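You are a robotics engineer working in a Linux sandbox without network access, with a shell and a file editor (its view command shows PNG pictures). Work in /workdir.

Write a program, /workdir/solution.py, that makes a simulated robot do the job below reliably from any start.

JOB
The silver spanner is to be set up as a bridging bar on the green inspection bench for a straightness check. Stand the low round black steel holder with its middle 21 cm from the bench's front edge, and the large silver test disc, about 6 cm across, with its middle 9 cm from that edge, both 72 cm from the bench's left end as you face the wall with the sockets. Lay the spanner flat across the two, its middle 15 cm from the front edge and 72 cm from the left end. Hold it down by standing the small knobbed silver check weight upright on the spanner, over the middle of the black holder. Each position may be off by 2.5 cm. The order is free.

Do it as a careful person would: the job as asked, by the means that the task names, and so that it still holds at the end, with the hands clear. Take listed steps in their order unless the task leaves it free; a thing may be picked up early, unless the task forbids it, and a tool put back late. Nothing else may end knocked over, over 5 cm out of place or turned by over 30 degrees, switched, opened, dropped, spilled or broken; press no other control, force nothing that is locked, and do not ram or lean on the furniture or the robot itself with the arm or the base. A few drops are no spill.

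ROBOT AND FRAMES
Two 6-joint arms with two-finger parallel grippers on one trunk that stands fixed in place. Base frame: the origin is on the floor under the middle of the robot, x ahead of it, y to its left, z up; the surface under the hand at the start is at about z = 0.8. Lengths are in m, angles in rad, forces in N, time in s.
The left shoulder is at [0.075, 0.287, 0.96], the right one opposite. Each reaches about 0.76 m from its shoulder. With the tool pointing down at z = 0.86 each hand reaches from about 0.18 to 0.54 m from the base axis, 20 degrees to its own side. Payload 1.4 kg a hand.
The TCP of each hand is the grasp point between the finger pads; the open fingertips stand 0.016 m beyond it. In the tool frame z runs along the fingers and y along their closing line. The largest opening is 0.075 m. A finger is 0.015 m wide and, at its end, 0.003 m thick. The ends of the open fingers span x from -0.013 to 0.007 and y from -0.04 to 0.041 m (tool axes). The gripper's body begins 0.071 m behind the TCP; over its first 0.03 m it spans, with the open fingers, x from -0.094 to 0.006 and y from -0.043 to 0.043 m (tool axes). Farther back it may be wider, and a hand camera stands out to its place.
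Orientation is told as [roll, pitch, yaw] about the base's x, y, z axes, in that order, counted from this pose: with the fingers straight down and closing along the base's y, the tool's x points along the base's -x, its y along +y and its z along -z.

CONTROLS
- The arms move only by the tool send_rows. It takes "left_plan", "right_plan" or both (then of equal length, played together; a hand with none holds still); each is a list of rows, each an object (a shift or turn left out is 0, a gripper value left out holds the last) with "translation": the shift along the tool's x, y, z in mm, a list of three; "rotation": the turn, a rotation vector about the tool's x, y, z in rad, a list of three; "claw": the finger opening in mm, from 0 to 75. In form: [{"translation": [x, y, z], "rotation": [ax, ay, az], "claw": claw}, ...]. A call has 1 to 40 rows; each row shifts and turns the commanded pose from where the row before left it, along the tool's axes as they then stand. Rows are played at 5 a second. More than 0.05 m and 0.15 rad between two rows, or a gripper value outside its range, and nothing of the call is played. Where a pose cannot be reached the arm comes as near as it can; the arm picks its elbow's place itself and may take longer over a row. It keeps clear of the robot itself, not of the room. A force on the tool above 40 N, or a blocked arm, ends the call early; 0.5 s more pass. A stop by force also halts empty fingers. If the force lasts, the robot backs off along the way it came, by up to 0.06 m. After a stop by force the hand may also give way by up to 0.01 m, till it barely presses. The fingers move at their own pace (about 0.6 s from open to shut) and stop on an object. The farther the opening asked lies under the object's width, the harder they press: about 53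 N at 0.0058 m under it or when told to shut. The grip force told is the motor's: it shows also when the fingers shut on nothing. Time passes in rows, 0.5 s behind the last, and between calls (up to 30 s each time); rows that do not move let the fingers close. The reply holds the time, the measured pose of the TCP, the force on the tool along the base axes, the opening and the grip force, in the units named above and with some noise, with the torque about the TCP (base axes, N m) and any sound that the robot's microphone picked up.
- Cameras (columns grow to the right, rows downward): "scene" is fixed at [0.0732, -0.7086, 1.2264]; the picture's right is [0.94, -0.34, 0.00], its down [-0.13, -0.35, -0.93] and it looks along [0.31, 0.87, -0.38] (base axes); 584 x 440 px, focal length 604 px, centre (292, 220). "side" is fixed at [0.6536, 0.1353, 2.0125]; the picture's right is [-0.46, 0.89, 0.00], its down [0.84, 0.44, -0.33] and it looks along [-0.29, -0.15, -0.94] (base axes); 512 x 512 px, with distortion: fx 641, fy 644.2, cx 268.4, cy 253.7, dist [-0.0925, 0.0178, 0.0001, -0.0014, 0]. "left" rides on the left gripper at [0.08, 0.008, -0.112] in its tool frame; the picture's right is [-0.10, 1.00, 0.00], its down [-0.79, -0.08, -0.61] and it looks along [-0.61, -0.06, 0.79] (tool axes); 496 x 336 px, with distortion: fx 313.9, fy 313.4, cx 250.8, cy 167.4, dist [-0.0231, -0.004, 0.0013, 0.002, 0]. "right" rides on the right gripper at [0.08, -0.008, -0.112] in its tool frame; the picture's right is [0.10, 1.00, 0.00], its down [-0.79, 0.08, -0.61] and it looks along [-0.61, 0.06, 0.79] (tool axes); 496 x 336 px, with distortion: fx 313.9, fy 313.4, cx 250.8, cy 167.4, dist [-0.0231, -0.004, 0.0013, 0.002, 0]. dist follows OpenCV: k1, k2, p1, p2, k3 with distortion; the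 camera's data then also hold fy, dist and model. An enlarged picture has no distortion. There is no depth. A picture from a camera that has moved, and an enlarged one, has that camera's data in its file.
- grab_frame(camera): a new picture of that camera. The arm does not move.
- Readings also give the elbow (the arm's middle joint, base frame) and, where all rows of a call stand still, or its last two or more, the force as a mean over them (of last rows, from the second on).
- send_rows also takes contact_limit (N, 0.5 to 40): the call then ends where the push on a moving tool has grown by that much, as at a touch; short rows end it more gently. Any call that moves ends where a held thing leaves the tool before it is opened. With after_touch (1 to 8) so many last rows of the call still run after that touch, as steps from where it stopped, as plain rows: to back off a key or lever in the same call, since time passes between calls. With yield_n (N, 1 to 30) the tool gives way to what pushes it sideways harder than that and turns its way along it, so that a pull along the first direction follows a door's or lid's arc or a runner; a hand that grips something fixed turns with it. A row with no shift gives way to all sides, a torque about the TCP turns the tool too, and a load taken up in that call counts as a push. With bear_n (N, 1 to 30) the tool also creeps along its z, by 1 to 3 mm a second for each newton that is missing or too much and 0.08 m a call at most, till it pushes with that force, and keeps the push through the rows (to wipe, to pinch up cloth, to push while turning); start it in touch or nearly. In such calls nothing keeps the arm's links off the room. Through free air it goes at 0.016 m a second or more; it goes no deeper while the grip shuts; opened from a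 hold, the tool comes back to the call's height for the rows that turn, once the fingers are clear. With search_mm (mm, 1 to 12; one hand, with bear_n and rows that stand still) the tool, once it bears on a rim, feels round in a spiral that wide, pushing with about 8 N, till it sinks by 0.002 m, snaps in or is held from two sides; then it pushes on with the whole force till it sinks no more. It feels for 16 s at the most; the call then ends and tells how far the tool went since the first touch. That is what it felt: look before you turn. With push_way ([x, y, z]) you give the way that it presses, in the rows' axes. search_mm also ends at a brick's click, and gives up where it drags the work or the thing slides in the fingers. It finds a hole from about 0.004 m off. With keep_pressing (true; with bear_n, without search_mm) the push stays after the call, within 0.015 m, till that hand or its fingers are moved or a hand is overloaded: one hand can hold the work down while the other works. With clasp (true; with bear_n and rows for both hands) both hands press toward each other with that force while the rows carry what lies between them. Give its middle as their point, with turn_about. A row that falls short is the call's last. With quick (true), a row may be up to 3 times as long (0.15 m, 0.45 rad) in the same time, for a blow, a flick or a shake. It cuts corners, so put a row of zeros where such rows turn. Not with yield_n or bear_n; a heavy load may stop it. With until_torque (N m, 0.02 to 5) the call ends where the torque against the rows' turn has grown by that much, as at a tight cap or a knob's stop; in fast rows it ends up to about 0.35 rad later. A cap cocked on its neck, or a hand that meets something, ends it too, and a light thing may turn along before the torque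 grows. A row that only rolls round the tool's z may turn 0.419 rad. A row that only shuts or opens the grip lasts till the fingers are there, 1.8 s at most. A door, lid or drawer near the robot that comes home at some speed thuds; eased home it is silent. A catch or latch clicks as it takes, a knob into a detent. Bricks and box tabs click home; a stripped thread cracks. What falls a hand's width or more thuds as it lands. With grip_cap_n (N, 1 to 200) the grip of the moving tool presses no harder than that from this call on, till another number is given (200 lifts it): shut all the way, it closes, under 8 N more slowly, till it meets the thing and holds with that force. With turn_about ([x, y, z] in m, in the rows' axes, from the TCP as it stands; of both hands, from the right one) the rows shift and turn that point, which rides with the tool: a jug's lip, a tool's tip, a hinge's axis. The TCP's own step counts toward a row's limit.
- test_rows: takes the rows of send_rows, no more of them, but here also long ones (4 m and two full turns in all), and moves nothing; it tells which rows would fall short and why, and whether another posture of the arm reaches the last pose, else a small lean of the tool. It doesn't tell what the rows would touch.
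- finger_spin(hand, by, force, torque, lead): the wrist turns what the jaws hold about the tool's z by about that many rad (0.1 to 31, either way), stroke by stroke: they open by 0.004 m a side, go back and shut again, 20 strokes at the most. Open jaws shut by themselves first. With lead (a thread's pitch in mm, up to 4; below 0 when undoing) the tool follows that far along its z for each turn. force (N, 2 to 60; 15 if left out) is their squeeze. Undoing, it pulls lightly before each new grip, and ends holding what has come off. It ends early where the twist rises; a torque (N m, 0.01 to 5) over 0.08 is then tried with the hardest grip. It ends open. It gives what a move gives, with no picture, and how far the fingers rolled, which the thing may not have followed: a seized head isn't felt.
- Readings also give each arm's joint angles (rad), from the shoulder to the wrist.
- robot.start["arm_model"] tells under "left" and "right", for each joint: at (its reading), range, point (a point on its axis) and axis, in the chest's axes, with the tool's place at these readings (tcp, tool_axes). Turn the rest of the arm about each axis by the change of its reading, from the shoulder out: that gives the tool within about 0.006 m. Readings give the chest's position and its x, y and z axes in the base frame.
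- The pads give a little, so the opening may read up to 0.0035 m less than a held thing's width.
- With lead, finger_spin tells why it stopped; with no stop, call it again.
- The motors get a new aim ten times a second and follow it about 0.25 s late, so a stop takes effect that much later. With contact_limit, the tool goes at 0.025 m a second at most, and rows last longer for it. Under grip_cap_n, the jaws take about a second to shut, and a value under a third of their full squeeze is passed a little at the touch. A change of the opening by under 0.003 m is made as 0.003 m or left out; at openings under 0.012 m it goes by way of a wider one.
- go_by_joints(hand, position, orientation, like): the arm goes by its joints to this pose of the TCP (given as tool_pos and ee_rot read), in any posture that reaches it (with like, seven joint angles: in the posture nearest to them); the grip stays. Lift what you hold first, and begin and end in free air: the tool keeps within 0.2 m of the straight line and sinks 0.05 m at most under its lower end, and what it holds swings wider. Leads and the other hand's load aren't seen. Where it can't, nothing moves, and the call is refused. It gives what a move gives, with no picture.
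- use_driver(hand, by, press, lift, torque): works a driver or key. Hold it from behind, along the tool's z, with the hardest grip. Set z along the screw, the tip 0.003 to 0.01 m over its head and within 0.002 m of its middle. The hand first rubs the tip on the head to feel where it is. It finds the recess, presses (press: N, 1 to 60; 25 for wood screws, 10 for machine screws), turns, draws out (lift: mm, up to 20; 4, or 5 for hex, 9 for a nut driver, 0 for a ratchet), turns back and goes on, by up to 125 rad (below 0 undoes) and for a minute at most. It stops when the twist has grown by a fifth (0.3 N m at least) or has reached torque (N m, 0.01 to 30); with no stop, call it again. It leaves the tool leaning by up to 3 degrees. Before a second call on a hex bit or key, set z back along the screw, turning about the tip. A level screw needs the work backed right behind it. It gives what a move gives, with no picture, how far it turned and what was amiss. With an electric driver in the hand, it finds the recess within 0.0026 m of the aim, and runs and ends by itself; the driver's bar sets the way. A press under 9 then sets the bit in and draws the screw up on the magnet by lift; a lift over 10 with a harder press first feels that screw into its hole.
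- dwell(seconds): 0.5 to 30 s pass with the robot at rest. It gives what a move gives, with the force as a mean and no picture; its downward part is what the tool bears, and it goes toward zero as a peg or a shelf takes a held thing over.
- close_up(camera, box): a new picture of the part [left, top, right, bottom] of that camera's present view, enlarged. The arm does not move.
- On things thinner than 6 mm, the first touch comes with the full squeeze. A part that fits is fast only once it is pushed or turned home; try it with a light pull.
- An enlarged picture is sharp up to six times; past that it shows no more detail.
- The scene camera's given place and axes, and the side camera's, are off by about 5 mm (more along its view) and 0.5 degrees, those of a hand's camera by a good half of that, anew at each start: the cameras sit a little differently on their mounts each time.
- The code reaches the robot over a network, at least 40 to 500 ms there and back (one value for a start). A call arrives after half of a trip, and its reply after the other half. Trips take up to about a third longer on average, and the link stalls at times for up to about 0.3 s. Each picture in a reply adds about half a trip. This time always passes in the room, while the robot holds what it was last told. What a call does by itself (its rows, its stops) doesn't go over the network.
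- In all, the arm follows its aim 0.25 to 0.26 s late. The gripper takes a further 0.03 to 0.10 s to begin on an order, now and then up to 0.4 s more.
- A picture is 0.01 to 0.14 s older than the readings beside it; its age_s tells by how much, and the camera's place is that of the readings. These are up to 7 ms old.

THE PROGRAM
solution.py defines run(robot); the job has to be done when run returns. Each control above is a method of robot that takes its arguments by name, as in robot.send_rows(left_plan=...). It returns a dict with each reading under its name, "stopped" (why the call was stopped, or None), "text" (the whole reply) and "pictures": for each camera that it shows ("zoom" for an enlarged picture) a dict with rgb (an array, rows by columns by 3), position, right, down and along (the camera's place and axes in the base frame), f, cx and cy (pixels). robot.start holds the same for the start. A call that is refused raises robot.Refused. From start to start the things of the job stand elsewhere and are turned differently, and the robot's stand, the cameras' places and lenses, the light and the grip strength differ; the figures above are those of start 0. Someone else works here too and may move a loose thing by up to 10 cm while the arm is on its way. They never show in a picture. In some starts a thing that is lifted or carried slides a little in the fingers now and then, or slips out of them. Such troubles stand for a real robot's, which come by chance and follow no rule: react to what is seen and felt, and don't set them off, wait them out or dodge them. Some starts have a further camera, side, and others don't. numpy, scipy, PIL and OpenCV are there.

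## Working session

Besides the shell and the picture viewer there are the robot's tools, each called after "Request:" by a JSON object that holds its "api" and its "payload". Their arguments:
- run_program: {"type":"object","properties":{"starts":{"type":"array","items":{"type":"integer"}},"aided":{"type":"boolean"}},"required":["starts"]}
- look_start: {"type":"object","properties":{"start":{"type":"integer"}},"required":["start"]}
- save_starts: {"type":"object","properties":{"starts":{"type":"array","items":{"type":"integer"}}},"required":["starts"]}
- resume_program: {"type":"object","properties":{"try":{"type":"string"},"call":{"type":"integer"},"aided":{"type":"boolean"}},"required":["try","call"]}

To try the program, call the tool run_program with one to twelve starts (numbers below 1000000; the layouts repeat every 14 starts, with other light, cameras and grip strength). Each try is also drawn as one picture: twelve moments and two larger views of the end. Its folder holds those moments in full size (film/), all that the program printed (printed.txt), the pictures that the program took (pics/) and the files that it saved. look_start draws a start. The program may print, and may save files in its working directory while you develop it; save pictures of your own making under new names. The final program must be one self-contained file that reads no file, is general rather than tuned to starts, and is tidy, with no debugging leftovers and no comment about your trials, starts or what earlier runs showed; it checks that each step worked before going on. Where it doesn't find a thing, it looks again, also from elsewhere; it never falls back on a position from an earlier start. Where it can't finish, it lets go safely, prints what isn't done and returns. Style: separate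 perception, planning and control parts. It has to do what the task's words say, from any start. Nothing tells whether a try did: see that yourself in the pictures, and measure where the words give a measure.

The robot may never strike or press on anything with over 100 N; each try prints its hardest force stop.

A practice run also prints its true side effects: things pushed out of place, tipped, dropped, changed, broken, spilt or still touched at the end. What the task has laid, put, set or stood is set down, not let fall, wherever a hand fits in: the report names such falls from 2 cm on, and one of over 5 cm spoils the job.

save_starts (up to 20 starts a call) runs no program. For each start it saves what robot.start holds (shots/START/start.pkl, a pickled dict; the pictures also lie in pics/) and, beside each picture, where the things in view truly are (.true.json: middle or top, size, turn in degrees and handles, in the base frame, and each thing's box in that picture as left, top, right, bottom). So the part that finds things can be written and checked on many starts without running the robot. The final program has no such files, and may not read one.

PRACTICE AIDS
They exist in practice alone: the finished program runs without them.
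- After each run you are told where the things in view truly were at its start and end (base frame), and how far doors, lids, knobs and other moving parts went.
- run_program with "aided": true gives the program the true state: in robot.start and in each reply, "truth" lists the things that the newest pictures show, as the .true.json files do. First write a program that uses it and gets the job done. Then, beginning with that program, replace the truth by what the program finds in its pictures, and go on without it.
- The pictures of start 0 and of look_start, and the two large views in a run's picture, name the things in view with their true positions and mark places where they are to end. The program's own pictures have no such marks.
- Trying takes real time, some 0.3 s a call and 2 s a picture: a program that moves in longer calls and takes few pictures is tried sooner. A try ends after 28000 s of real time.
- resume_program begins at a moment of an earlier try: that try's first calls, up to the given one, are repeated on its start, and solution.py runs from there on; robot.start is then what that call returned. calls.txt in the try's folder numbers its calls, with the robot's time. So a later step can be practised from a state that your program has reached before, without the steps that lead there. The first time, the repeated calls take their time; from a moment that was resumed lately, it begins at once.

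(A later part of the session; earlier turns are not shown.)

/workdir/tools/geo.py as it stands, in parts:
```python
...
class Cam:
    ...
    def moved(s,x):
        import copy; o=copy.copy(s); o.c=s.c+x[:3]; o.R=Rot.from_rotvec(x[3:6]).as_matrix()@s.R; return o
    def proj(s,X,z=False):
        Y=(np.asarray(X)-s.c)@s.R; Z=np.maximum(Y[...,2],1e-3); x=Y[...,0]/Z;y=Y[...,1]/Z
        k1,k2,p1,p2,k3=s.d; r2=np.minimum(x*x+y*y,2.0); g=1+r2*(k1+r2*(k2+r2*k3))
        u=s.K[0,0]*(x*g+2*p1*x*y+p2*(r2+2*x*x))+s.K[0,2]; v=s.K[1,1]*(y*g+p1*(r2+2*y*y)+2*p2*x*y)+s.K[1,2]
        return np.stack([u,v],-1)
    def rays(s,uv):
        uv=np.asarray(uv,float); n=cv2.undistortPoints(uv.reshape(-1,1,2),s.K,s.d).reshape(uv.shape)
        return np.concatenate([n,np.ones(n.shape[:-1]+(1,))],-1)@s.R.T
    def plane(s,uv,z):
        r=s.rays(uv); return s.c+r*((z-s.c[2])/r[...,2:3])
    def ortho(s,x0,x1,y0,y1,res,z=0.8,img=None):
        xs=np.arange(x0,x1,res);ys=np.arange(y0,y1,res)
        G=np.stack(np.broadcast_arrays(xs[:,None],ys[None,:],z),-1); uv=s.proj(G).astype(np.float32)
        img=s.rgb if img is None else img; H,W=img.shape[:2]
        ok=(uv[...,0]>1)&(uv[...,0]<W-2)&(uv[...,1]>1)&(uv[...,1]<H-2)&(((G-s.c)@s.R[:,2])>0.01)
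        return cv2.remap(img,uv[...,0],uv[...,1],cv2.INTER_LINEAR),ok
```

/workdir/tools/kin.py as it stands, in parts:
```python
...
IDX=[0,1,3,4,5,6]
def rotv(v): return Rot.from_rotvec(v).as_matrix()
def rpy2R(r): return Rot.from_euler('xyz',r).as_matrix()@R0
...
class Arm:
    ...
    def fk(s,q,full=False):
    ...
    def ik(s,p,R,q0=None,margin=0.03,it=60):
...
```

View /workdir/tmp/a.png

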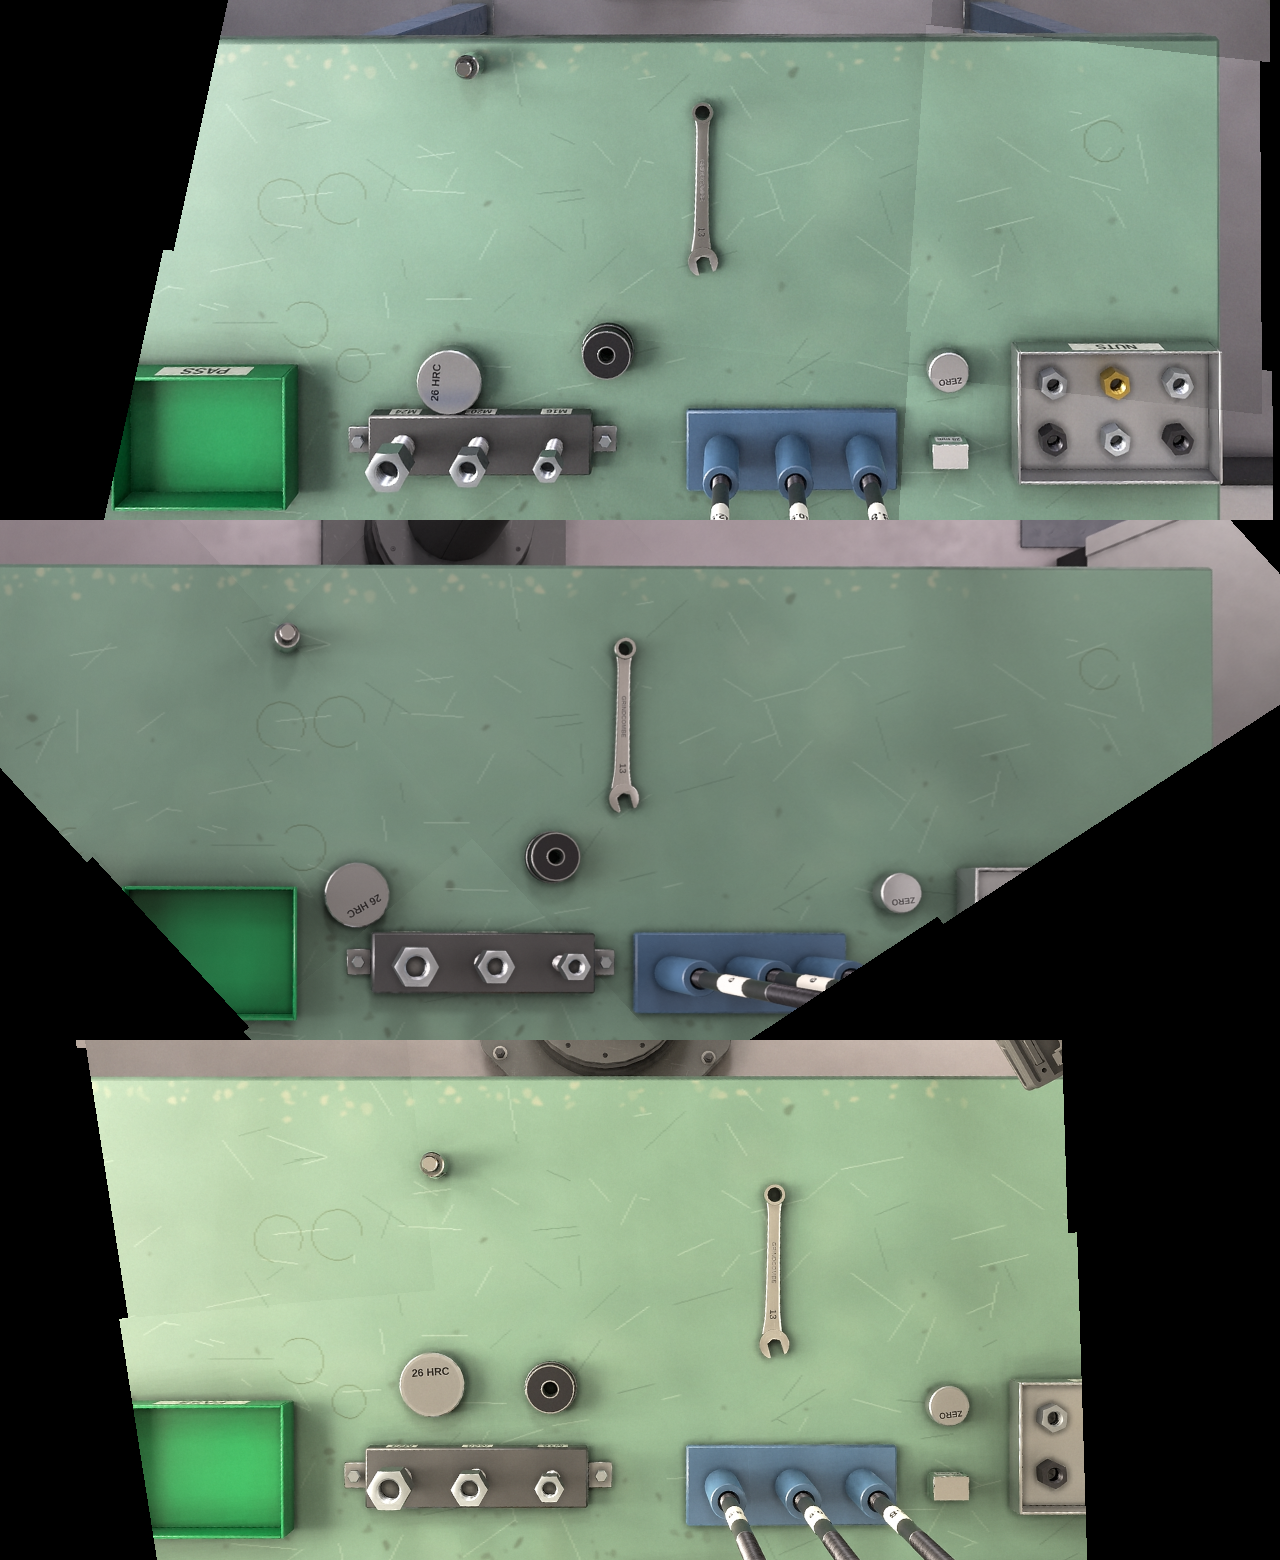

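```bash
cd /workdir; cat > tools/tex.py <<'E'
from geo import *
from scipy.optimize import least_squares
def green(rgb):
    f=cv2.GaussianBlur(rgb.astype(np.float32),(0,0),1.2)+4
    g=np.log(f[...,1]/np.sqrt(f[...,0]*f[...,2]))
    return (g>0.09)&(g<0.45)&(f[...,1]>45)
def band(gray,ok,s1,s2):
    m=ok.astype(np.float32);G=lambda a,s:cv2.GaussianBlur(a,(0,0),s)
    b=G(gray*m,s1)/(G(m,s1)+1e-4)-G(gray*m,s2)/(G(m,s2)+1e-4)
    return b*m
def loggray(rgb): return np.log(rgb.astype(np.float32).mean(2)+10)
def benchmask(rgb,er=7):
    m=green(rgb).astype(np.uint8)
    m=cv2.morphologyEx(m,cv2.MORPH_CLOSE,np.ones((3,3),np.uint8))
    return cv2.erode(m,np.ones((er,er),np.uint8))
class Map:
    def __init__(s,b):
        d=np.load('/workdir/tools/map.npz'); s.t=d['t'];s.ok=d['ok'];s.o=np.array([b[0]-0.18,b[1]-0.5]);s.res=0.001
        s.pyr={k:cv2.GaussianBlur(s.t,(0,0),k) if k else s.t for k in (0,1.5,3)}
    def view(s,cam,res):
        lg=loggray(cam.rgb);m=benchmask(cam.rgb)
        H,W=s.t.shape
        o,ok=cam.ortho(s.o[0],s.o[0]+H*s.res-1e-6,s.o[1],s.o[1]+W*s.res-1e-6,res,img=np.dstack([lg,m.astype(np.float32)]))
        ok&=o[...,1]>0.99
        return np.clip(band(o[...,0],ok,0.0008/res,0.004/res),-0.04,0.04),ok
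    def coarse(s,cam,pivot,rng=6,step=3):
        best=[];t2=cv2.resize(s.pyr[1.5],None,fx=.5,fy=.5,interpolation=cv2.INTER_AREA)
        pad=20;tp=np.pad(t2,pad)
        for rx in np.arange(-rng,rng+.1,step):
          for ry in np.arange(-rng,rng+.1,step):
            for rz in np.arange(-rng,rng+.1,step):
                w=np.radians([rx,ry,rz]);Rw=Rot.from_rotvec(w).as_matrix()
                x=np.r_[Rw@(cam.c-pivot)+pivot-cam.c,w];v,ok=s.view(cam.moved(x),0.002)
                v=cv2.GaussianBlur(v,(0,0),0.7)
                r=cv2.matchTemplate(tp,v[:t2.shape[0],:t2.shape[1]],cv2.TM_CCORR)/np.sqrt((v*v).sum()+1e-9)
                i,j=np.unravel_index(r.argmax(),r.shape);x[:2]+=np.array([i-pad,j-pad])*0.002
                best.append((r.max(),x))
        best.sort(key=lambda a:-a[0]);return [b[1] for b in best[:4]]
    def refine(s,cam,x,levels=(3,1.5,0)):
        x=x.copy()
        for k in levels:
            for outer in range(2):
                c=cam.moved(x);v,ok=s.view(c,0.001)
                if k: v=cv2.GaussianBlur(v,(0,0),k)
                I,J=np.nonzero(ok[::2,::2]);I*=2;J*=2
                P=np.c_[s.o[0]+I*.001,s.o[1]+J*.001,np.full(len(I),0.8)];keep=np.linalg.norm(P-c.c,axis=1)<0.5
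                P=P[keep];val=v[I,J][keep];rays=(P-c.c)@c.R
                if len(P)<200: return x,0,None
                t=s.pyr[k];gx=cv2.Sobel(t,-1,0,1)/8*1000;gy=cv2.Sobel(t,-1,1,0)/8*1000;st=np.dstack([t,gx,gy,s.ok.astype(np.float32)])
                n=len(P)//100*100;rays=rays[:n];val=val[:n]
                for it in range(8):
                    c=cam.moved(x);r=rays@c.R.T;l=(0.8-c.c[2])/r[:,2];D=r*l[:,None];Q=c.c+D
                    u=((Q[:,:2]-s.o)*1000).astype(np.float32).reshape(-1,100,2)
                    a=cv2.remap(st,u[...,1],u[...,0],cv2.INTER_LINEAR).reshape(-1,4);g=a[:,3]>.99
                    n3=np.c_[a[:,1],a[:,2],-(a[:,1]*D[:,0]+a[:,2]*D[:,1])/D[:,2]]
                    Jm=np.c_[n3,np.cross(D,n3)][g];gain=(a[g,0]@val[g])/(val[g]@val[g]+1e-12)
                    e=a[g,0]-gain*val[g];w=1/(1+(e/(2*e.std()+1e-9))**2)
                    Hs=(Jm*w[:,None]).T@Jm;dx=-np.linalg.solve(Hs+1e-6*np.eye(6),(Jm*w[:,None]).T@e)
                    x[:3]+=dx[:3];x[3:]=(Rot.from_rotvec(dx[3:])*Rot.from_rotvec(x[3:])).as_rotvec()
        ncc=np.corrcoef(a[g,0],val[g])[0,1]
        return x,ncc,np.sqrt(np.diag(np.linalg.inv(Hs+1e-6*np.eye(6))))*e.std()*2
    def locate(s,cam,pivot,x0=None):
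        if x0 is not None:
            r=s.refine(cam,x0)
            if r[1]>0.4: return r
        rs=[s.refine(cam,x) for x in s.coarse(cam,pivot)[:2]]
        return max(rs,key=lambda r:r[1] if np.isfinite(r[1]) else -1)
E
cat > tmp/map2.py <<'E'
import sys;sys.path.insert(0,'tools')
from tex import *
import pickle
def tiles(s):
    d=pickle.load(open(f'runs/005_start{s}/log.pkl','rb'))
    T={t['name']:t for t in d['start']['truth']}; b=np.array(T['inspection bench front']['top'])
    return b,[Cam(e['reply']['pictures']['zoom']) for e in d['log'] if e['tag']=='zoom']
pts={7:[(606,355,.54,.006,.818),(449,382,.568,-.15,.815),(464,69,.255,-.129,.835),(949,373,.56,.344,.815),(387,470,.63,-.195,.865),(467,470,.63,-.12,.863),(547,469,.63,-.045,.861),(1218,41,.23,.62,.8),(1053,385,.572,.447,.817),(1179,385,.572,.571,.817)],
5:[(555,857-520,.625,-.05,.818),(356,896-520,.663,-.245,.815),(287,635-520,.409,-.315,.835),(901,893-520,.66,.293,.815),(415,967-520,.73,-.195,.865),(494,967-520,.73,-.12,.863),(574,967-520,.73,-.045,.861),(1212,569-520,.33,.62,.8)]}
S=W=0
for s in (7,5):
    b,cs=tiles(s);c=cs[4];p=np.array(pts[s])
    uv=c.proj(np.c_[b[0]-.18+p[:,1]*.001,b[1]-.5+p[:,0]*.001,np.full(len(p),.8)])
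    f=lambda x:np.r_[((c.moved(x).plane(uv,p[:,4:5])-p[:,2:5])[:,:2]*1000).ravel(),x[:3]/.006*.6,x[3:]/.01*.6]
    r=least_squares(f,np.zeros(6));print(s,np.round(r.x[:3]*1000,1),np.round(np.degrees(r.x[3:]),2),np.round(r.fun[:-6],1))
    acc=np.zeros((520,1280),np.float32);wt=acc.copy()
    for c in cs:
        o,ok=c.moved(r.x).ortho(b[0]-.18,b[0]+.3395,b[1]-.5,b[1]+.7795,.001,img=np.dstack([loggray(c.rgb),benchmask(c.rgb,15).astype(np.float32)]))
        ok&=o[...,1]>.99; ok[:44]=0; ok[:,1215:]=0
        acc+=np.clip(band(o[...,0],ok,.8,4),-.04,.04);wt+=ok
    t=acc/np.maximum(wt,1)
    if s==7: t7,k7=t,wt>0
t=np.where(k7,t7,t);ok=k7|(wt>0)
np.savez('tools/map.npz',t=t.astype(np.float32),ok=ok)
cv2.imwrite('tmp/a.png',np.clip(128+t*3000,0,255).astype(np.uint8))
E
python3 tmp/map2.py
cat > tmp/loc.py <<'E'
import sys;sys.path.insert(0,'tools')
from tex import *
from kin import *
import pickle,time
run=sys.argv[1]
d=pickle.load(open(f'{run}/log.pkl','rb'))
T={t['name']:t for t in d['start']['truth']}; b=np.array(T['inspection bench front']['top']);M=Map(b)
out=[];last=None;prev={}
for e in d['log']:
    r=e['reply']
    if 'left_tool_pos' in r: last=r
    if e['tag']=='sweep':
        h=e['hand'];c=Cam(r['pictures'][h]);p=np.array(last[h+'_tool_pos'])
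        x,ncc,sd=M.locate(c,p,prev.get(h))
        if ncc>0.4: prev[h]=x
        Rw=rotv(x[3:]);dp=c.c+x[:3]+Rw@(p-c.c)-p
        out.append(dict(h=h,p=p,R=rpy2R(last[h+'_ee_rot']),q=np.array(last[h+'_joint angles'])[IDX],x=x,dp=dp,ncc=ncc,sd=sd,F=last[h+'_ft_force'],cam=(c.c,c.R)))
pickle.dump((d['start']['arm_model'],out),open(f'{run}/loc.pkl','wb'))
E
time (python3 tmp/loc.py runs/005_start7 & python3 tmp/loc.py runs/005_start5; wait); python3 - <<'E'
import pickle,numpy as np
np.set_printoptions(suppress=True,linewidth=200)
for o in pickle.load(open('runs/005_start7/loc.pkl','rb'))[1]:
    print(o['h'][0],np.round(o['q'],2),'dp',np.round(o['dp']*1000,1),'rot',np.round(np.degrees(o['x'][3:]),1),'%.2f'%o['ncc'])
E
```

```text
7 [-0.1 -3.1  5.2] [ 0.07 -0.05 -0.03] [ 0.3 -0.4  0.2 -0.3  0.3 -1.  -0.2  1.1 -1.2 -0.1 -0.1 -0.2  0.1 -0.1
  2.6 -1.  -1.1  0.6 -1.   1.3]
5 [10.4  3.3  8.3] [-0.24  0.8   0.16] [-0.6  1.   0.5 -0.2  0.5  0.1 -1.   0.8  0.  -0.3 -0.1 -0.9 -0.2 -0.4
  0.7 -0.1]
l [0.47 0.09 1.6  1.41 1.59 0.53] dp [1.5 4.7 0.6] rot [ 2.2 -0.   2. ] 0.59
l [0.62 0.03 1.98 0.79 1.59 0.04] dp [ 1.   6.5 -2. ] rot [ 1.7 -0.   2.3] 0.50
l [0.32 0.26 1.42 1.53 1.54 0.47] dp [1.6 2.6 0.4] rot [ 2.4 -0.   1.5] 0.58
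l [ 0.41  0.24  2.07  0.97  1.6  -0.2 ] dp [1.8 2.5 1.3] rot [ 2.5 -0.4  1.9] 0.62
l [ 0.96  0.56  1.34  0.71  1.52 -0.09] dp [ 3.9  7.  -2. ] rot [1.6 1.5 2.7] 0.40
l [0.6  0.24 1.74 1.   1.61 0.24] dp [ 0.4  3.5 -0.4] rot [ 2.2 -0.1  1.8] 0.53
l [-0.09  0.34  1.88  0.83  1.53 -0.44] dp [-1.2  0.4  0.7] rot [1.  1.6 1.9] 0.58
l [ 0.27  0.47  1.62  0.97  1.57 -0.02] dp [ 0.4  1.9 -2.8] rot [2.2 0.1 2.3] 0.45
l [0.61 0.52 1.64 0.96 1.57 0.14] dp [2.8 7.4 2. ] rot [1.2 1.1 1.3] 0.50
l [ 0.02 -0.14  2.36  0.48  1.37 -0.4 ] dp [-1.3 -0.2 -2.4] rot [0.9 1.8 2.5] 0.54
l [0.86 0.42 1.76 0.88 1.69 0.94] dp [ 6.3  4.  -1.2] rot [ 2.9 -0.3  2.5] 0.44
l [0.58 0.14 2.14 0.28 1.68 0.15] dp [-2.2  8.1  2. ] rot [0.8 2.7 2.5] 0.32
l [-0.06  0.09  2.17  0.34  1.67  0.15] dp [-0.4 -0.9 -0.8] rot [0.  1.5 2.6] 0.49
l [ 0.   -0.24  1.98  0.84  1.55 -0.04] dp [-3.2  3.2 -5.7] rot [0.1 0.6 2.8] 0.52
l [ 0.34  0.17  2.13  0.45  1.48 -0.22] dp [ 4.1 -1.1 -9.1] rot [ 2.  -0.6  3.9] 0.41
l [0.54 0.26 1.72 0.91 1.6  0.1 ] dp [ 0.2  5.6 -1. ] rot [1.8 0.1 2.1] 0.51
l [-0.1  -0.44  2.59  0.5   1.41 -0.3 ] dp [-1.5 34.7 -2.9] rot [-2.8  2.6 -2.5] 0.14
l [0.75 0.3  1.66 1.14 1.58 0.11] dp [6.6 6.3 4.5] rot [2.4 1.4 2.1] 0.41
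r [1.04 0.34 1.6  0.92 1.76 0.58] dp [-1.3  8.3 -1.5] rot [-0.7 -2.1  6.4] 0.45
r [1.01 0.22 1.78 0.79 1.69 0.28] dp [-3.1  9.5 -1.5] rot [-0.6 -2.9  6.6] 0.46
r [0.58 0.31 1.64 1.08 1.59 0.1 ] dp [ 0.5  6.8 -1.9] rot [ 0.4 -2.2  6.8] 0.47
r [0.2  0.08 1.93 0.81 1.71 0.38] dp [1.  3.4 1.1] rot [-1.6 -1.7  6.8] 0.58
r [0.65 0.28 1.67 1.02 1.72 0.73] dp [ 2.   8.  -0.9] rot [-1.2 -1.1  6.4] 0.41
r [ 0.06  0.07  1.96  0.62  1.46 -0.22] dp [1.3 3.4 2.6] rot [-2.7 -3.2  6.1] 0.61
r [0.66 0.77 0.96 1.53 1.54 0.26] dp [ 2.   6.4 -6.3] rot [ 2.4 -1.7  6.8] 0.49
r [ 0.24 -0.37  2.58  0.33  1.6   0.03] dp [0.7 4.3 3. ] rot [-3.2 -3.   5.9] 0.50
r [ 0.58  0.34  1.58  0.98  1.54 -0.14] dp [ 1.6  6.6 -4.4] rot [ 0.4 -3.   6.5] 0.38
r [ 0.14 -0.25  2.57  0.3   1.58  0.01] dp [1.3 2.8 2.4] rot [-2.9 -2.8  6.4] 0.51
r [0.37 0.29 1.99 0.97 1.55 0.21] dp [ 1.8  3.2 -4.1] rot [ 1.6 -2.5  6.7] 0.55
r [0.45 0.02 2.02 0.68 1.7  0.28] dp [1.3 4.1 1.7] rot [-2.  -2.2  6.3] 0.54
r [0.61 0.03 2.31 0.29 1.8  0.39] dp [0.4 5.9 3. ] rot [-2.9 -2.   5.7] 0.39
r [0.4  0.18 1.49 1.33 1.61 0.22] dp [ 1.2  5.4 -0.5] rot [-0.1 -2.2  6.9] 0.58
r [1.04 0.83 1.11 1.22 1.57 0.4 ] dp [-0.7  8.4 -6.1] rot [ 1.4 -1.5  6.7] 0.52
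r [0.74 0.37 1.6  1.22 1.55 0.62] dp [-0.4  7.2 -3.7] rot [ 1.4 -1.8  6.8] 0.53
r [0.74 0.59 1.52 0.76 1.72 0.48] dp [ 0.9 10.9 -2.2] rot [-2.3 -0.5  7.2] 0.18
r [0.73 0.13 1.88 0.75 1.63 0.13] dp [-0.1  7.8 -0.6] rot [-0.8 -3.1  6.5] 0.49
real	2m23.907s
user	3m47.797s
sys	0m18.160s
```

```bash
cd /workdir; python3 tmp/loc.py runs/005_start2 & cat > tmp/fit.py <<'E'
import sys;sys.path.insert(0,'/workdir/tools')
from kin import *
import pickle
np.set_printoptions(suppress=True,linewidth=200,precision=1)
def design(A,o,terms):
    p,R,P,X=A.fk(o['q'],True);J=np.vstack([np.cross(X,p-P).T,X.T]);cols=[];pri=[]
    def add(c,s): cols.append(c);pri.append(s)
    if 'off' in terms:
        for i in range(6): add(J[:,i],0.03)
    if 'tool' in terms:
        for i in range(3): add(np.r_[R[:,i],0,0,0],0.005)
        for i in range(3): add(np.r_[0,0,0,R[:,i]],0.05)
    if 'base' in terms:
        for i in range(3): add(np.r_[np.eye(3)[i],0,0,0],0.003)
        for i in range(3): add(np.r_[np.cross(np.eye(3)[i],p-P[1]),np.eye(3)[i]],0.01)
    if 'gain' in terms:
        for i in range(6): add(J[:,i]*(o['q'][i]-A.at[i]),0.03)
    if 'rotq' in terms:
        for i in range(6): add(np.r_[0,0,0,X[i]]*(o['q'][i]-A.at[i]),0.03)
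    if 'rotj' in terms:
        for i in range(6): add(np.r_[0,0,0,X[i]],0.03)
    if 'sag' in terms:
        com=[(P[1]+P[2])/2,(P[2]+P[3])/2,P[4],(P[5]+p)/2];m=[1.2,1.0,0.6,0.8];st=[1,2,3,5]
        for i in range(1,6):
            t=sum(mm*X[i]@np.cross(c-P[i],[0,0,-9.81]) for c,mm,s in zip(com,m,st) if s>=i)
            add(J[:,i]*t,0.005 if i<3 else 0.03)
    if 'fric' in terms:
        tau=J[:3].T@np.array(o['F'])
        for i in range(4): add(J[:,i]*np.tanh(tau[i]*2),0.004)
    return np.array(cols).T,np.array(pri)
def run(runs,sets):
  for terms in sets:
    allr=[]
    for s in runs:
        am,O=pickle.load(open(f'/workdir/runs/{s}/loc.pkl','rb'))
        for h in ('left','right'):
            A=Arm({'arm_model':am,'chest position':[0,0,.96],'chest axes':np.eye(3)},h)
            oo=[o for o in O if o['h']==h and o['ncc']>0.38]
            if len(oo)<8: continue
            Ds=[design(A,o,terms) for o in oo];W=np.r_[[1/.0015]*3,[1/.006]*3]
            Y=[np.r_[o['dp'],o['x'][3:]] for o in oo]
            for k in range(len(oo)):
                D=np.vstack([d[0]*W[:,None] for j,d in enumerate(Ds) if j!=k]+[np.diag(1/Ds[0][1])]);y=np.r_[np.concatenate([y*W for j,y in enumerate(Y) if j!=k]),np.zeros(len(Ds[0][1]))]
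                x=np.linalg.lstsq(D,y,rcond=None)[0];allr.append(Y[k]-Ds[k][0]@x)
            if terms==sets[-1]: print(s,h,len(oo),x*1000)
    r=np.array(allr)*np.r_[[1000]*3,[57.3]*3]
    print(terms,len(r),'LOO rms',np.round(np.sqrt((r**2).mean(0)),2).tolist(),'mad',np.round(np.median(abs(r),0)*1.48,2).tolist())
if __name__=='__main__':
    run(['005_start7','005_start5'],[['tool'],['off'],['off','tool'],['off','tool','base'],['off','tool','base','sag'],['off','tool','base','gain'],['off','tool','base','rotq'],['off','tool','base','rotj'],['off','tool','base','sag','fric'],['off','tool','base','sag','gain','fric'],['off','tool','base','sag','gain']])
E
python3 tmp/fit.py; wait
```

```text
['tool'] 41 LOO rms [2.45, 2.58, 2.6, 0.48, 0.82, 0.31] mad [2.16, 2.98, 2.18, 0.48, 0.73, 0.2]
['off'] 41 LOO rms [2.91, 2.57, 2.4, 0.47, 0.58, 0.33] mad [2.81, 2.44, 2.31, 0.35, 0.33, 0.22]
['off', 'tool'] 41 LOO rms [2.32, 2.33, 2.32, 0.38, 0.6, 0.32] mad [2.03, 2.51, 1.53, 0.41, 0.41, 0.19]
['off', 'tool', 'base'] 41 LOO rms [1.59, 1.5, 1.73, 0.37, 0.61, 0.32] mad [1.25, 1.19, 0.87, 0.28, 0.43, 0.18]
['off', 'tool', 'base', 'sag'] 41 LOO rms [1.55, 1.51, 1.76, 0.39, 0.59, 0.32] mad [1.18, 1.11, 0.96, 0.26, 0.29, 0.2]
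['off', 'tool', 'base', 'gain'] 41 LOO rms [1.65, 1.43, 1.8, 0.38, 0.62, 0.36] mad [1.16, 1.13, 1.15, 0.27, 0.4, 0.29]
['off', 'tool', 'base', 'rotq'] 41 LOO rms [1.58, 1.52, 1.72, 0.38, 0.64, 0.35] mad [1.12, 1.3, 0.88, 0.29, 0.36, 0.21]
['off', 'tool', 'base', 'rotj'] 41 LOO rms [1.57, 1.56, 1.77, 0.41, 0.62, 0.32] mad [1.05, 1.32, 0.99, 0.31, 0.46, 0.18]
['off', 'tool', 'base', 'sag', 'fric'] 41 LOO rms [1.6, 1.44, 1.87, 0.4, 0.61, 0.32] mad [1.4, 1.18, 0.98, 0.24, 0.3, 0.19]
['off', 'tool', 'base', 'sag', 'gain', 'fric'] 41 LOO rms [1.63, 1.39, 1.93, 0.41, 0.63, 0.36] mad [1.36, 1.05, 1.17, 0.25, 0.38, 0.29]
005_start7 left 16 [  1.8  -8.  -23.5  40.4  24.6  11.1   0.1  -1.4   3.6 -10.4  -8.3 -24.5   6.5  -1.2  -2.3  -1.9   1.5  -0.5  -2.3  17.8   0.2  -6.1 -11.1  -2.3  -0.8   3.1   4.3   8.2   0.1]
005_start7 right 16 [ -3.1  -4.8   2.6 -26.4 -14.  -30.4  -1.3   1.6   2.5   7.5 -16.1 -91.4  -5.4   0.8   0.7  -0.5  -7.8   0.3   0.1   1.1   5.3   3.9 -10.9   5.8   2.   -1.7  14.4   9.7  -0.3]
005_start5 right 9 [-13.9  -8.2  -5.8 -21.  -45.9  28.9   2.6   0.6  -0.5  -1.   -6.9  77.9  -4.5  -4.6  -1.1   4.    0.5  -1.4  15.   -0.5  -4.  -12.5 -10.8   4.9  -0.2   0.5   5.6  -0.1   1.7]
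['off', 'tool', 'base', 'sag', 'gain'] 41 LOO rms [1.57, 1.46, 1.81, 0.4, 0.62, 0.36] mad [1.12, 1.2, 1.13, 0.32, 0.33, 0.31]
numpy/_core/_methods.py:222: RuntimeWarning: Degrees of freedom <= 0 for slice
  ret = _var(a, axis=axis, dtype=dtype, out=out, ddof=ddof,
numpy/_core/_methods.py:180: RuntimeWarning: invalid value encountered in divide
  arrmean = um.true_divide(arrmean, div, out=arrmean,
numpy/_core/_methods.py:214: RuntimeWarning: invalid value encountered in divide
  ret = ret.dtype.type(ret / rcount)
numpy/lib/_function_base_impl.py:571: RuntimeWarning: Mean of empty slice.
  avg = a.mean(axis, **keepdims_kw)
numpy/_core/_methods.py:136: RuntimeWarning: invalid value encountered in divide
  ret = um.true_divide(
numpy/lib/_function_base_impl.py:3057: RuntimeWarning: Degrees of freedom <= 0 for slice
  c = cov(x, y, rowvar, dtype=dtype)
numpy/lib/_function_base_impl.py:2914: RuntimeWarning: divide by zero encountered in divide
  c *= np.true_divide(1, fact)
numpy/lib/_function_base_impl.py:2914: RuntimeWarning: invalid value encountered in multiply
  c *= np.true_divide(1, fact)
```

```bash
cd /workdir
python3 - <<'E'
import sys;sys.path.insert(0,'tools')
from kin import *
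import pickle
np.set_printoptions(suppress=True,linewidth=200,precision=1)
d=pickle.load(open('runs/004_start0/log.pkl','rb'));A=Arm(d['start'],'right');qp=A.at
for e in d['log']:
    r=e['reply']
    if e.get('hand')=='right' and 't' in r:
        q=np.array(r['right_joint angles'])[IDX];qc,_=A.ik(*e['cmd'],q0=q,margin=0);p,R=A.fk(q)
        print('lag mrad',(qc-q)*1000,'dir',np.sign(np.round(q-qp,2)),'fk err',(p-r['right_tool_pos'])*1000);qp=q
for s in range(12):
    d=pickle.load(open(f'shots/{s}/start.pkl','rb'));o=[]
    for h in('left','right'):
        p=d['pictures'][h];R=rpy2R(d[h+'_ee_rot']);o+=[p['f'],p['cx'],p['cy'],p['rgb'].shape[:2],(R.T@(p['position']-d[h+'_tool_pos'])*1000),np.round(R.T@p['along'],2).tolist()]
    print(s,*o)
E
python3 - <<'E'
import pickle,cv2,numpy as np
ims=[]
for s in range(40):
    d=pickle.load(open(f'/workdir/shots/{s}/start.pkl','rb'))
    im=cv2.resize(d['pictures']['left' if s%2 else 'right']['rgb'][:,:,::-1],(248,168),interpolation=cv2.INTER_AREA);cv2.putText(im,str(s),(5,20),0,0.6,(0,0,255),2);ims.append(im)
cv2.imwrite('/workdir/tmp/a.png',np.vstack([np.hstack(ims[i*6:i*6+6]) for i in range(6)]))
E
```

```text
lag mrad [-3.8  8.4 -4.8 -1.9  6.8 -4. ] dir [-1.  1.  1. -1.  0. -1.] fk err [-0.2  0.4  0.4]
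lag mrad [-1.8  8.4 -4.8 -1.9  6.8 -4. ] dir [0. 0. 0. 0. 0. 0.] fk err [-0.  -0.2  0.4]
lag mrad [-1.8  8.4 -4.8 -1.9  6.8 -4. ] dir [0. 0. 0. 0. 0. 0.] fk err [-0.1 -0.2  0.4]
lag mrad [ 1.2  5.2 10.4 -1.8  4.9 -0.1] dir [ 0.  1.  1. -1.  0.  0.] fk err [-0.2 -0.2  0.2]
lag mrad [ -4.2 -14.    6.   -7.9  -7.8  -4.4] dir [-1. -1.  1. -1.  1. -1.] fk err [-0.3 -0.5 -0.2]
lag mrad [ -3.8  19.5 -17.3   6.4  -3.1  -0.6] dir [ 1.  1. -1.  1. -1.  1.] fk err [ 0.2 -0.4  0.4]
lag mrad [ -4.2 -11.5  -0.6  -2.1  -2.1   2.6] dir [-1. -1.  1. -1.  0.  1.] fk err [-0.5 -0.4 -0. ]
lag mrad [-1.5  5.9  7.5 -4.4  7.6 -2.2] dir [-1.  1. -1.  1.  1. -1.] fk err [ 0.3 -0.2  0.5]
lag mrad [ -1.6 -14.3   8.   -9.5 -11.   -5.5] dir [ 1. -1.  1. -1. -1. -1.] fk err [-0.2 -0.2  0.6]
lag mrad [-2.8 -2.   3.9 -1.1  3.9 -9. ] dir [-1. -1.  1.  1. -1.  1.] fk err [0.5 0.1 0.6]
lag mrad [ 2.2  9.8 -8.8  2.6  1.9  0. ] dir [ 0.  1. -1.  1.  0. -1.] fk err [-0.3 -0.6  0.4]
lag mrad [  6.  -10.7   9.2  -8.6   7.7   6.5] dir [ 0. -1.  1. -1.  1.  1.] fk err [-0.1 -0.2  0.4]
lag mrad [  0.2  10.3 -11.6   8.   -5.1  -7. ] dir [ 1.  1. -1.  1. -1. -1.] fk err [-0.  -0.2  0.3]
0 313.9 250.8 167.4 (336, 496) [  79.9    7.7 -111.4] [-0.61, -0.06, 0.79] 313.9 250.8 167.4 (336, 496) [  80.9   -7.9 -111.5] [-0.61, 0.06, 0.79]
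1 313.9 250.8 167.4 (336, 496) [  80.     8.1 -111.5] [-0.61, -0.06, 0.79] 313.9 250.8 167.4 (336, 496) [  79.    -8.3 -111.4] [-0.61, 0.06, 0.79]
2 313.9 250.8 167.4 (336, 496) [  79.9    7.7 -110.7] [-0.61, -0.06, 0.79] 313.9 250.8 167.4 (336, 496) [  80.5   -6.8 -111.5] [-0.61, 0.06, 0.79]
3 313.9 250.8 167.4 (336, 496) [  80.     7.9 -111. ] [-0.61, -0.06, 0.79] 313.9 250.8 167.4 (336, 496) [  79.7   -7.6 -111.4] [-0.61, 0.06, 0.79]
4 313.9 250.8 167.4 (336, 496) [  80.4    7.9 -111.3] [-0.61, -0.06, 0.79] 313.9 250.8 167.4 (336, 496) [  79.3   -8.3 -111.5] [-0.61, 0.06, 0.79]
5 313.9 250.8 167.4 (336, 496) [  79.8    8.1 -111.1] [-0.61, -0.06, 0.79] 313.9 250.8 167.4 (336, 496) [  81.    -7.6 -111.4] [-0.61, 0.06, 0.79]
6 313.9 250.8 167.4 (336, 496) [  79.9    7.9 -111.4] [-0.61, -0.06, 0.79] 313.9 250.8 167.4 (336, 496) [  80.7   -8.4 -111.6] [-0.61, 0.06, 0.79]
7 313.9 250.8 167.4 (336, 496) [  79.8    7.8 -111.2] [-0.61, -0.06, 0.79] 313.9 250.8 167.4 (336, 496) [  80.1   -7.1 -111.4] [-0.61, 0.06, 0.79]
8 313.9 250.8 167.4 (336, 496) [  80.4    7.9 -111.3] [-0.61, -0.06, 0.79] 313.9 250.8 167.4 (336, 496) [  79.3   -8.4 -111.6] [-0.61, 0.06, 0.79]
9 313.9 250.8 167.4 (336, 496) [  80.1    7.6 -111.2] [-0.61, -0.06, 0.79] 313.9 250.8 167.4 (336, 496) [  80.4   -7.  -111.4] [-0.61, 0.06, 0.79]
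10 313.9 250.8 167.4 (336, 496) [  79.9    8.  -111.2] [-0.61, -0.06, 0.79] 313.9 250.8 167.4 (336, 496) [  80.6   -8.9 -111.2] [-0.61, 0.06, 0.79]
11 313.9 250.8 167.4 (336, 496) [  80.2    8.1 -111. ] [-0.61, -0.06, 0.79] 313.9 250.8 167.4 (336, 496) [  79.9   -9.  -111.6] [-0.61, 0.06, 0.79]
```

View /workdir/tmp/a.png

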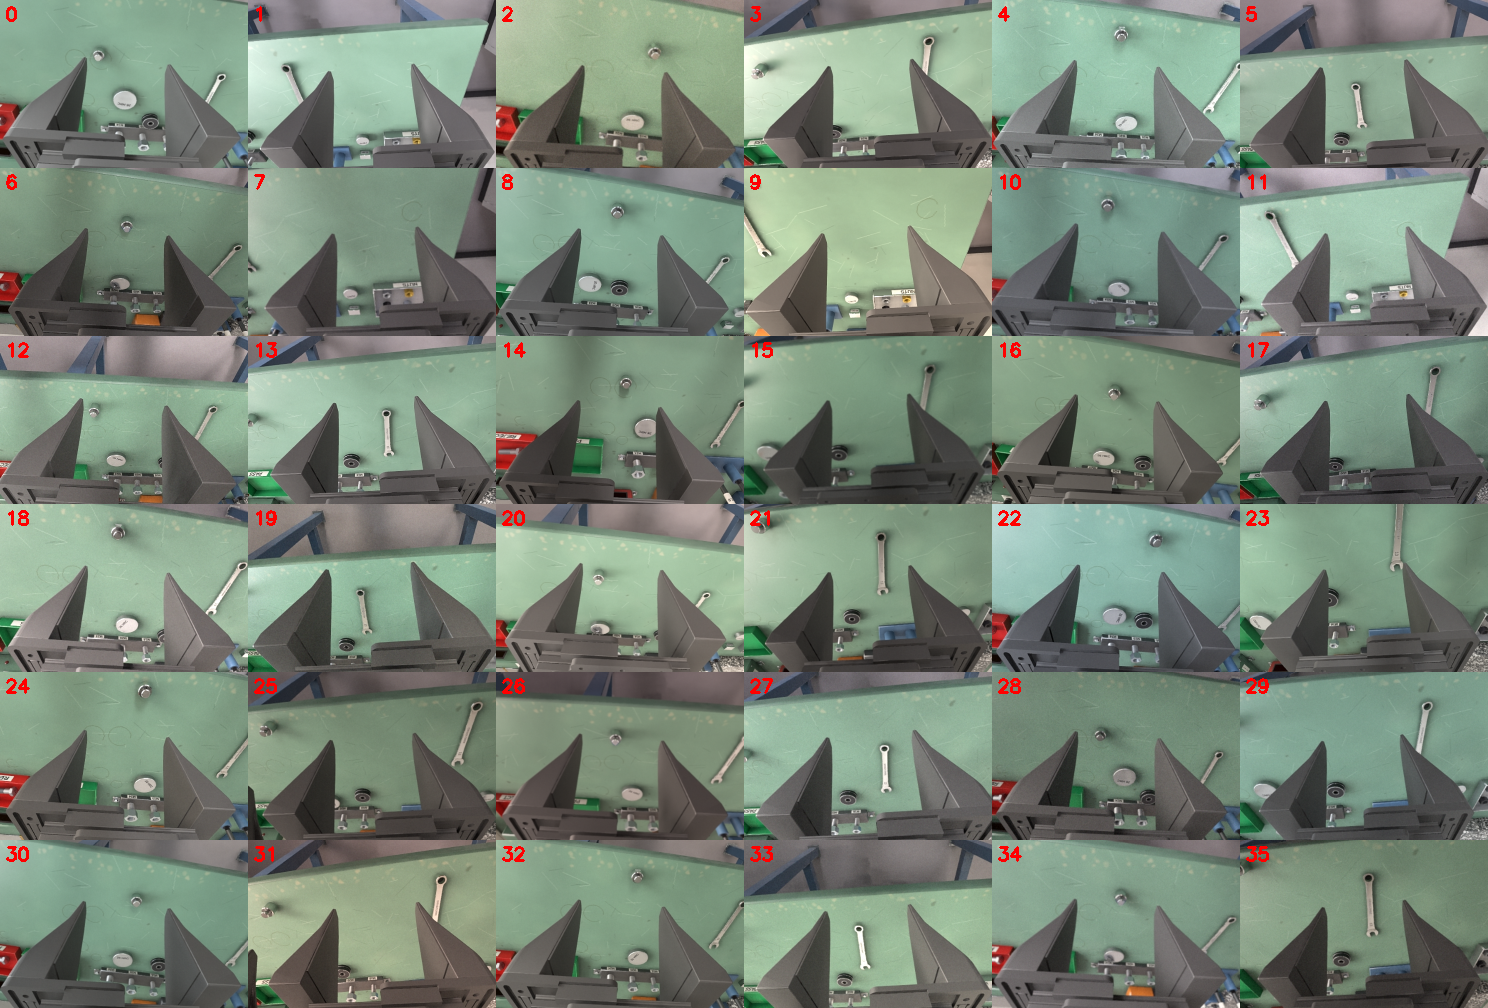

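```bash
cd /workdir; cat > tools/exp_head.py <<'E'
import numpy as np, pickle, time, cv2
from scipy.spatial.transform import Rotation as Rot
R0=np.diag([-1.,1.,-1.]);IDX=[0,1,3,4,5,6]
def rotv(v): return cv2.Rodrigues(np.asarray(v,float))[0]
def logR(R): return Rot.from_matrix(R).as_rotvec()
def rpy2R(r): return Rot.from_euler('xyz',r).as_matrix()@R0
def tool_R(yaw,lean): return rpy2R([0,-np.radians(lean),np.radians(yaw)])
LOG=[]
class Arm:
    def __init__(s,start,hand):
        m=start['arm_model'][hand]
        c=np.array(start['chest position']); A=np.array(start['chest axes']).T
        s.at=np.array(m['at'])[IDX]; s.rng=np.array(m['range'])[IDX]
        s.pt=np.array(m['point'])[IDX]@A.T+c; ax=np.array(m['axis'])[IDX]@A.T; s.ax=ax/np.linalg.norm(ax,axis=1)[:,None]
        s.p=A@np.array(m['tcp'])+c; s.R=Rot.from_matrix(A@np.array(m['tool_axes']).T).as_matrix()
    def fk(s,q,full=False):
        R=np.eye(3);t=np.zeros(3);P=[];X=[]
        for i in range(6):
            P.append(R@s.pt[i]+t);X.append(R@s.ax[i])
            Ri=rotv(s.ax[i]*(q[i]-s.at[i]))
            t=t+R@(s.pt[i]-Ri@s.pt[i]);R=R@Ri
        p=R@s.p+t; Rt=R@s.R
        if full: return p,Rt,np.array(P),np.array(X)
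        return p,Rt
    def ik(s,p,R,q0=None,margin=0.04,it=40):
        q=(s.at if q0 is None else q0).copy()
        for k in range(it):
            pp,RR,P,X=s.fk(q,True);J=np.vstack([np.cross(X,pp-P).T,0.2*X.T])
            e=np.r_[p-pp,0.2*logR(R@RR.T)]
            if np.linalg.norm(e)<5e-5: break
            dq=np.linalg.solve(J.T@J+1e-5*np.eye(6),J.T@e)
            dq*=min(1,0.4/np.abs(dq).max())
            q=np.clip(q+dq,s.rng[:,0]+margin,s.rng[:,1]-margin)
        return q,np.linalg.norm(e)
class H:
    def __init__(s,robot,hand):
        s.r=robot;s.h=hand;s.last=robot.start;s.A=Arm(robot.start,hand);s.sync()
    def meas(s): return np.array(s.last[s.h+'_tool_pos']),rpy2R(s.last[s.h+'_ee_rot'])
    @property
    def q(s): return np.array(s.last[s.h+'_joint angles'])[IDX]
    def sync(s): s.p,s.R=s.meas()
    def send(s,poses,tag='',claw=None,**kw):
        rows=[]
        for p,R in poses:
            r={'translation':(s.R.T@(p-s.p)*1000).tolist(),'rotation':logR(s.R.T@R).tolist()}
            if claw is not None: r['claw']=claw
            rows.append(r);s.p,s.R=np.array(p,float),R
        s.last=s.r.send_rows(**{s.h+'_plan':rows},**kw)
        LOG.append(dict(tag=tag,hand=s.h,cmd=(s.p,s.R),reply=dict(s.last)))
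        if s.last['stopped'] or 'out of reach' in s.last['text']:
            print(tag,'STOP',s.last['stopped'],[v for k,v in s.last.items() if 'reach' in k]);s.sync()
        return s.last
    def go(s,p,R,tag='',step=0.04,still=0,**kw):
        rv=logR(s.R.T@R);d=np.asarray(p)-s.p
        n=max(1,int(np.ceil(max(np.linalg.norm(d)/step,np.linalg.norm(rv)/0.14))))
        return s.send([(s.p+d*k/n,s.R@rotv(rv*k/n)) for k in list(range(1,n+1))+[n]*still],tag,**kw)
    def jgo(s,p,R,tag='',**kw):
        q0,_=s.A.ik(s.p,s.R,s.q,margin=0);q1,e=s.A.ik(np.array(p),R,q0)
        if e>1e-3: print('unreachable',s.h,p,round(e,3))
        for n in range(1,40):
            P=[s.A.fk(q0+(q1-q0)*k/n) for k in range(n+1)]
            if all(np.linalg.norm(a[0]-b[0])<.042 and np.linalg.norm(logR(a[1].T@b[1]))<.13 for a,b in zip(P,P[1:])): break
        return s.send(P[1:],tag,**kw)
    def pic(s,cam=None,tag=''):
        r=s.r.grab_frame(camera=cam or s.h)
        LOG.append(dict(tag=tag,hand=s.h,cmd=(s.p,s.R),reply=dict(r)))
        return r
    def zoom(s,cam,box,tag='zoom'):
        r=s.r.close_up(camera=cam,box=[int(b) for b in box]);LOG.append(dict(tag=tag,hand=s.h,cam=cam,reply=dict(r)));return r
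    def zoom_at(s,cam,X,h,tag='zoom'):
        pc=s.r.start['pictures'][cam];X=np.array(X)-pc['position'];u=pc['cx']+pc['f']*X@pc['right']/(X@pc['along']);v=pc['cy']+pc['f']*X@pc['down']/(X@pc['along'])
        return s.zoom(cam,[max(0,u-h),max(0,v-h),u+h,v+h],tag)
def save(robot): pickle.dump(dict(start=dict(robot.start),log=LOG),open('log.pkl','wb'))
SURVEY=[(0.28,0.44,0.98,15,-5),(0.27,0.28,0.98,0,-5),(0.28,0.12,0.98,-10,-5),(0.34,0.0,0.96,-25,0),(0.42,0.03,1.02,-30,22),(0.42,0.17,1.02,0,20),(0.40,0.20,0.96,-40,0),(0.42,0.36,1.0,10,8),(0.37,0.52,0.98,35,0),(0.26,0.52,0.98,20,-5)]
E
cat tools/exp_head.py - > solution.py <<'E'
def run(robot):
    T={t['name']:t for t in robot.start['truth']}
    L=H(robot,'left');Rr=H(robot,'right')
    Rr.jgo([0.26,-0.5,0.98],tool_R(-20,0))
    for A,sg in ((L,1),(Rr,-1)):
        for k,(x,y,z,yaw,lean) in enumerate(SURVEY):
            A.jgo([x,y*sg,z],tool_R(yaw*sg,lean));A.pic(tag='sweep')
            if k==7: A.zoom(A.h,[130,60,380,200],'fingers')
    A=Rr
    A.jgo([0.42,-0.1,0.9],tool_R(0,0));A.zoom_at('scene',[0.42,-0.1,0.97],130);A.zoom_at('side',[0.42,-0.1,0.97],110)
    A.jgo([0.42,-0.1,0.9],tool_R(0,45));A.zoom_at('scene',[0.35,-0.1,0.94],130);A.zoom_at('side',[0.35,-0.1,0.94],110)
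    A.jgo([0.42,-0.1,0.9],tool_R(20,20))
    for ax in (2,1,0):
        for d in [-2]*5+[2]*8:
            p=A.p.copy();p[ax]+=d/1000;A.go(p,A.R,f'step{ax}')
    w=np.array(T['check weight']['centre'])
    A.jgo([w[0]-0.03,w[1],0.9],tool_R(0,15));A.jgo([w[0]-0.035,w[1],0.86],tool_R(0,35));A.pic(tag='sweep');A.zoom('right',[170,30,330,170],'weight')
    A.jgo([0.3,-0.45,0.98],tool_R(0,0))
    w=np.array(T['spanner']['centre']);A=L
    A.jgo([w[0],w[1],0.93],tool_R(0,0));A.pic(tag='sweep')
    A.jgo([w[0]+0.05,w[1]+0.02,0.88],tool_R(-70,30));A.pic(tag='sweep');A.zoom('left',[100,0,400,200],'spanner')
    A.jgo([w[0]-0.06,w[1]+0.02,0.88],tool_R(-70,30));A.pic(tag='sweep');A.zoom('left',[100,0,400,200],'spanner')
    save(robot)
E
```

```text
(no output)
```

Request:
{"api": "run_program", "payload": {"starts": [1], "aided": true}}

```text
start 1: the program ran to its end; ended at 99 s after 102 calls; force stops 0; side effects: none; picture: runs/006_start1/film.png
truly, at the start (base frame, m): threaded bolt holder middle [0.571, 0.034, 0.809], turned 122.0 degrees; inspection bench front top [0.42, -0.05, 0.8], turned -90.0 degrees; hardness test block middle [0.55, -0.158, 0.807], turned -89.0 degrees; spanner middle [0.423, 0.256, 0.804], turned 0.0 degrees; check weight middle [0.348, -0.15, 0.818], turned 21.0 degrees; bare steel zero plate middle [0.61, 0.395, 0.807], turned -83.0 degrees; m-sixteen hex nut middle [0.622, 0.498, 0.81], turned -67.0 degrees; m-twenty-four gauged nut middle [0.68, -0.145, 0.855], turned -90.0 degrees; m-twenty gauged nut middle [0.68, -0.07, 0.854], turned -90.0 degrees; m-sixteen hex nut middle [0.622, 0.56, 0.81], turned -54.0 degrees; m-sixteen gauged nut middle [0.68, 0.005, 0.853], turned -90.0 degrees; m-sixteen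 hex nut middle [0.622, 0.622, 0.81], turned -38.0 degrees; sample tray middle [0.65, 0.56, 0.812], turned -90.0 degrees; m-sixteen test stud middle [0.69, 0.31, 0.933], turned -90.0 degrees; m-sixteen hex nut middle [0.678, 0.498, 0.81], turned -55.0 degrees
truly, at the end (base frame, m): threaded bolt holder middle [0.571, 0.034, 0.809], turned 122.0 degrees; inspection bench front top [0.42, -0.05, 0.8], turned -90.0 degrees; hardness test block middle [0.55, -0.158, 0.807], turned -89.0 degrees; spanner middle [0.423, 0.256, 0.804], turned 0.0 degrees; check weight middle [0.348, -0.15, 0.818], turned 21.0 degrees; bare steel zero plate middle [0.61, 0.395, 0.807], turned -83.0 degrees; m-sixteen test stud middle [0.69, 0.31, 0.933], turned -90.0 degrees; m-sixteen test stud middle [0.69, 0.24, 0.933], turned -90.0 degrees; stud rack middle [0.69, 0.24, 0.834], turned -90.0 degrees; m-sixteen hex nut middle [0.622, 0.498, 0.81], turned -67.0 degrees; m-sixteen test stud middle [0.69, 0.17, 0.933], turned -90.0 degrees; gauge block middle [0.69, 0.395, 0.81], turned -90.0 degrees; m-sixteen hex nut middle [0.622, 0.56, 0.81], turned -54.0 degrees; m-sixteen hex nut middle [0.678, 0.498, 0.81], turned -55.0 degrees; sample tray middle [0.65, 0.56, 0.812], turned -90.0 degrees; sorting tray middle [0.67, -0.53, 0.815], turned -90.0 degrees
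truly, parts that move: torque wrench head turns from 0 (shut) to 14 (open) degrees: 0 at the start, 0 to 0 on the way, 0 at the end
unreachable left [0.34, 0.0, 0.96] 0.013
unreachable left [0.37, 0.52, 0.98] 0.008
unreachable right [0.34, -0.0, 0.96] 0.014
unreachable right [0.37, -0.52, 0.98] 0.008
```

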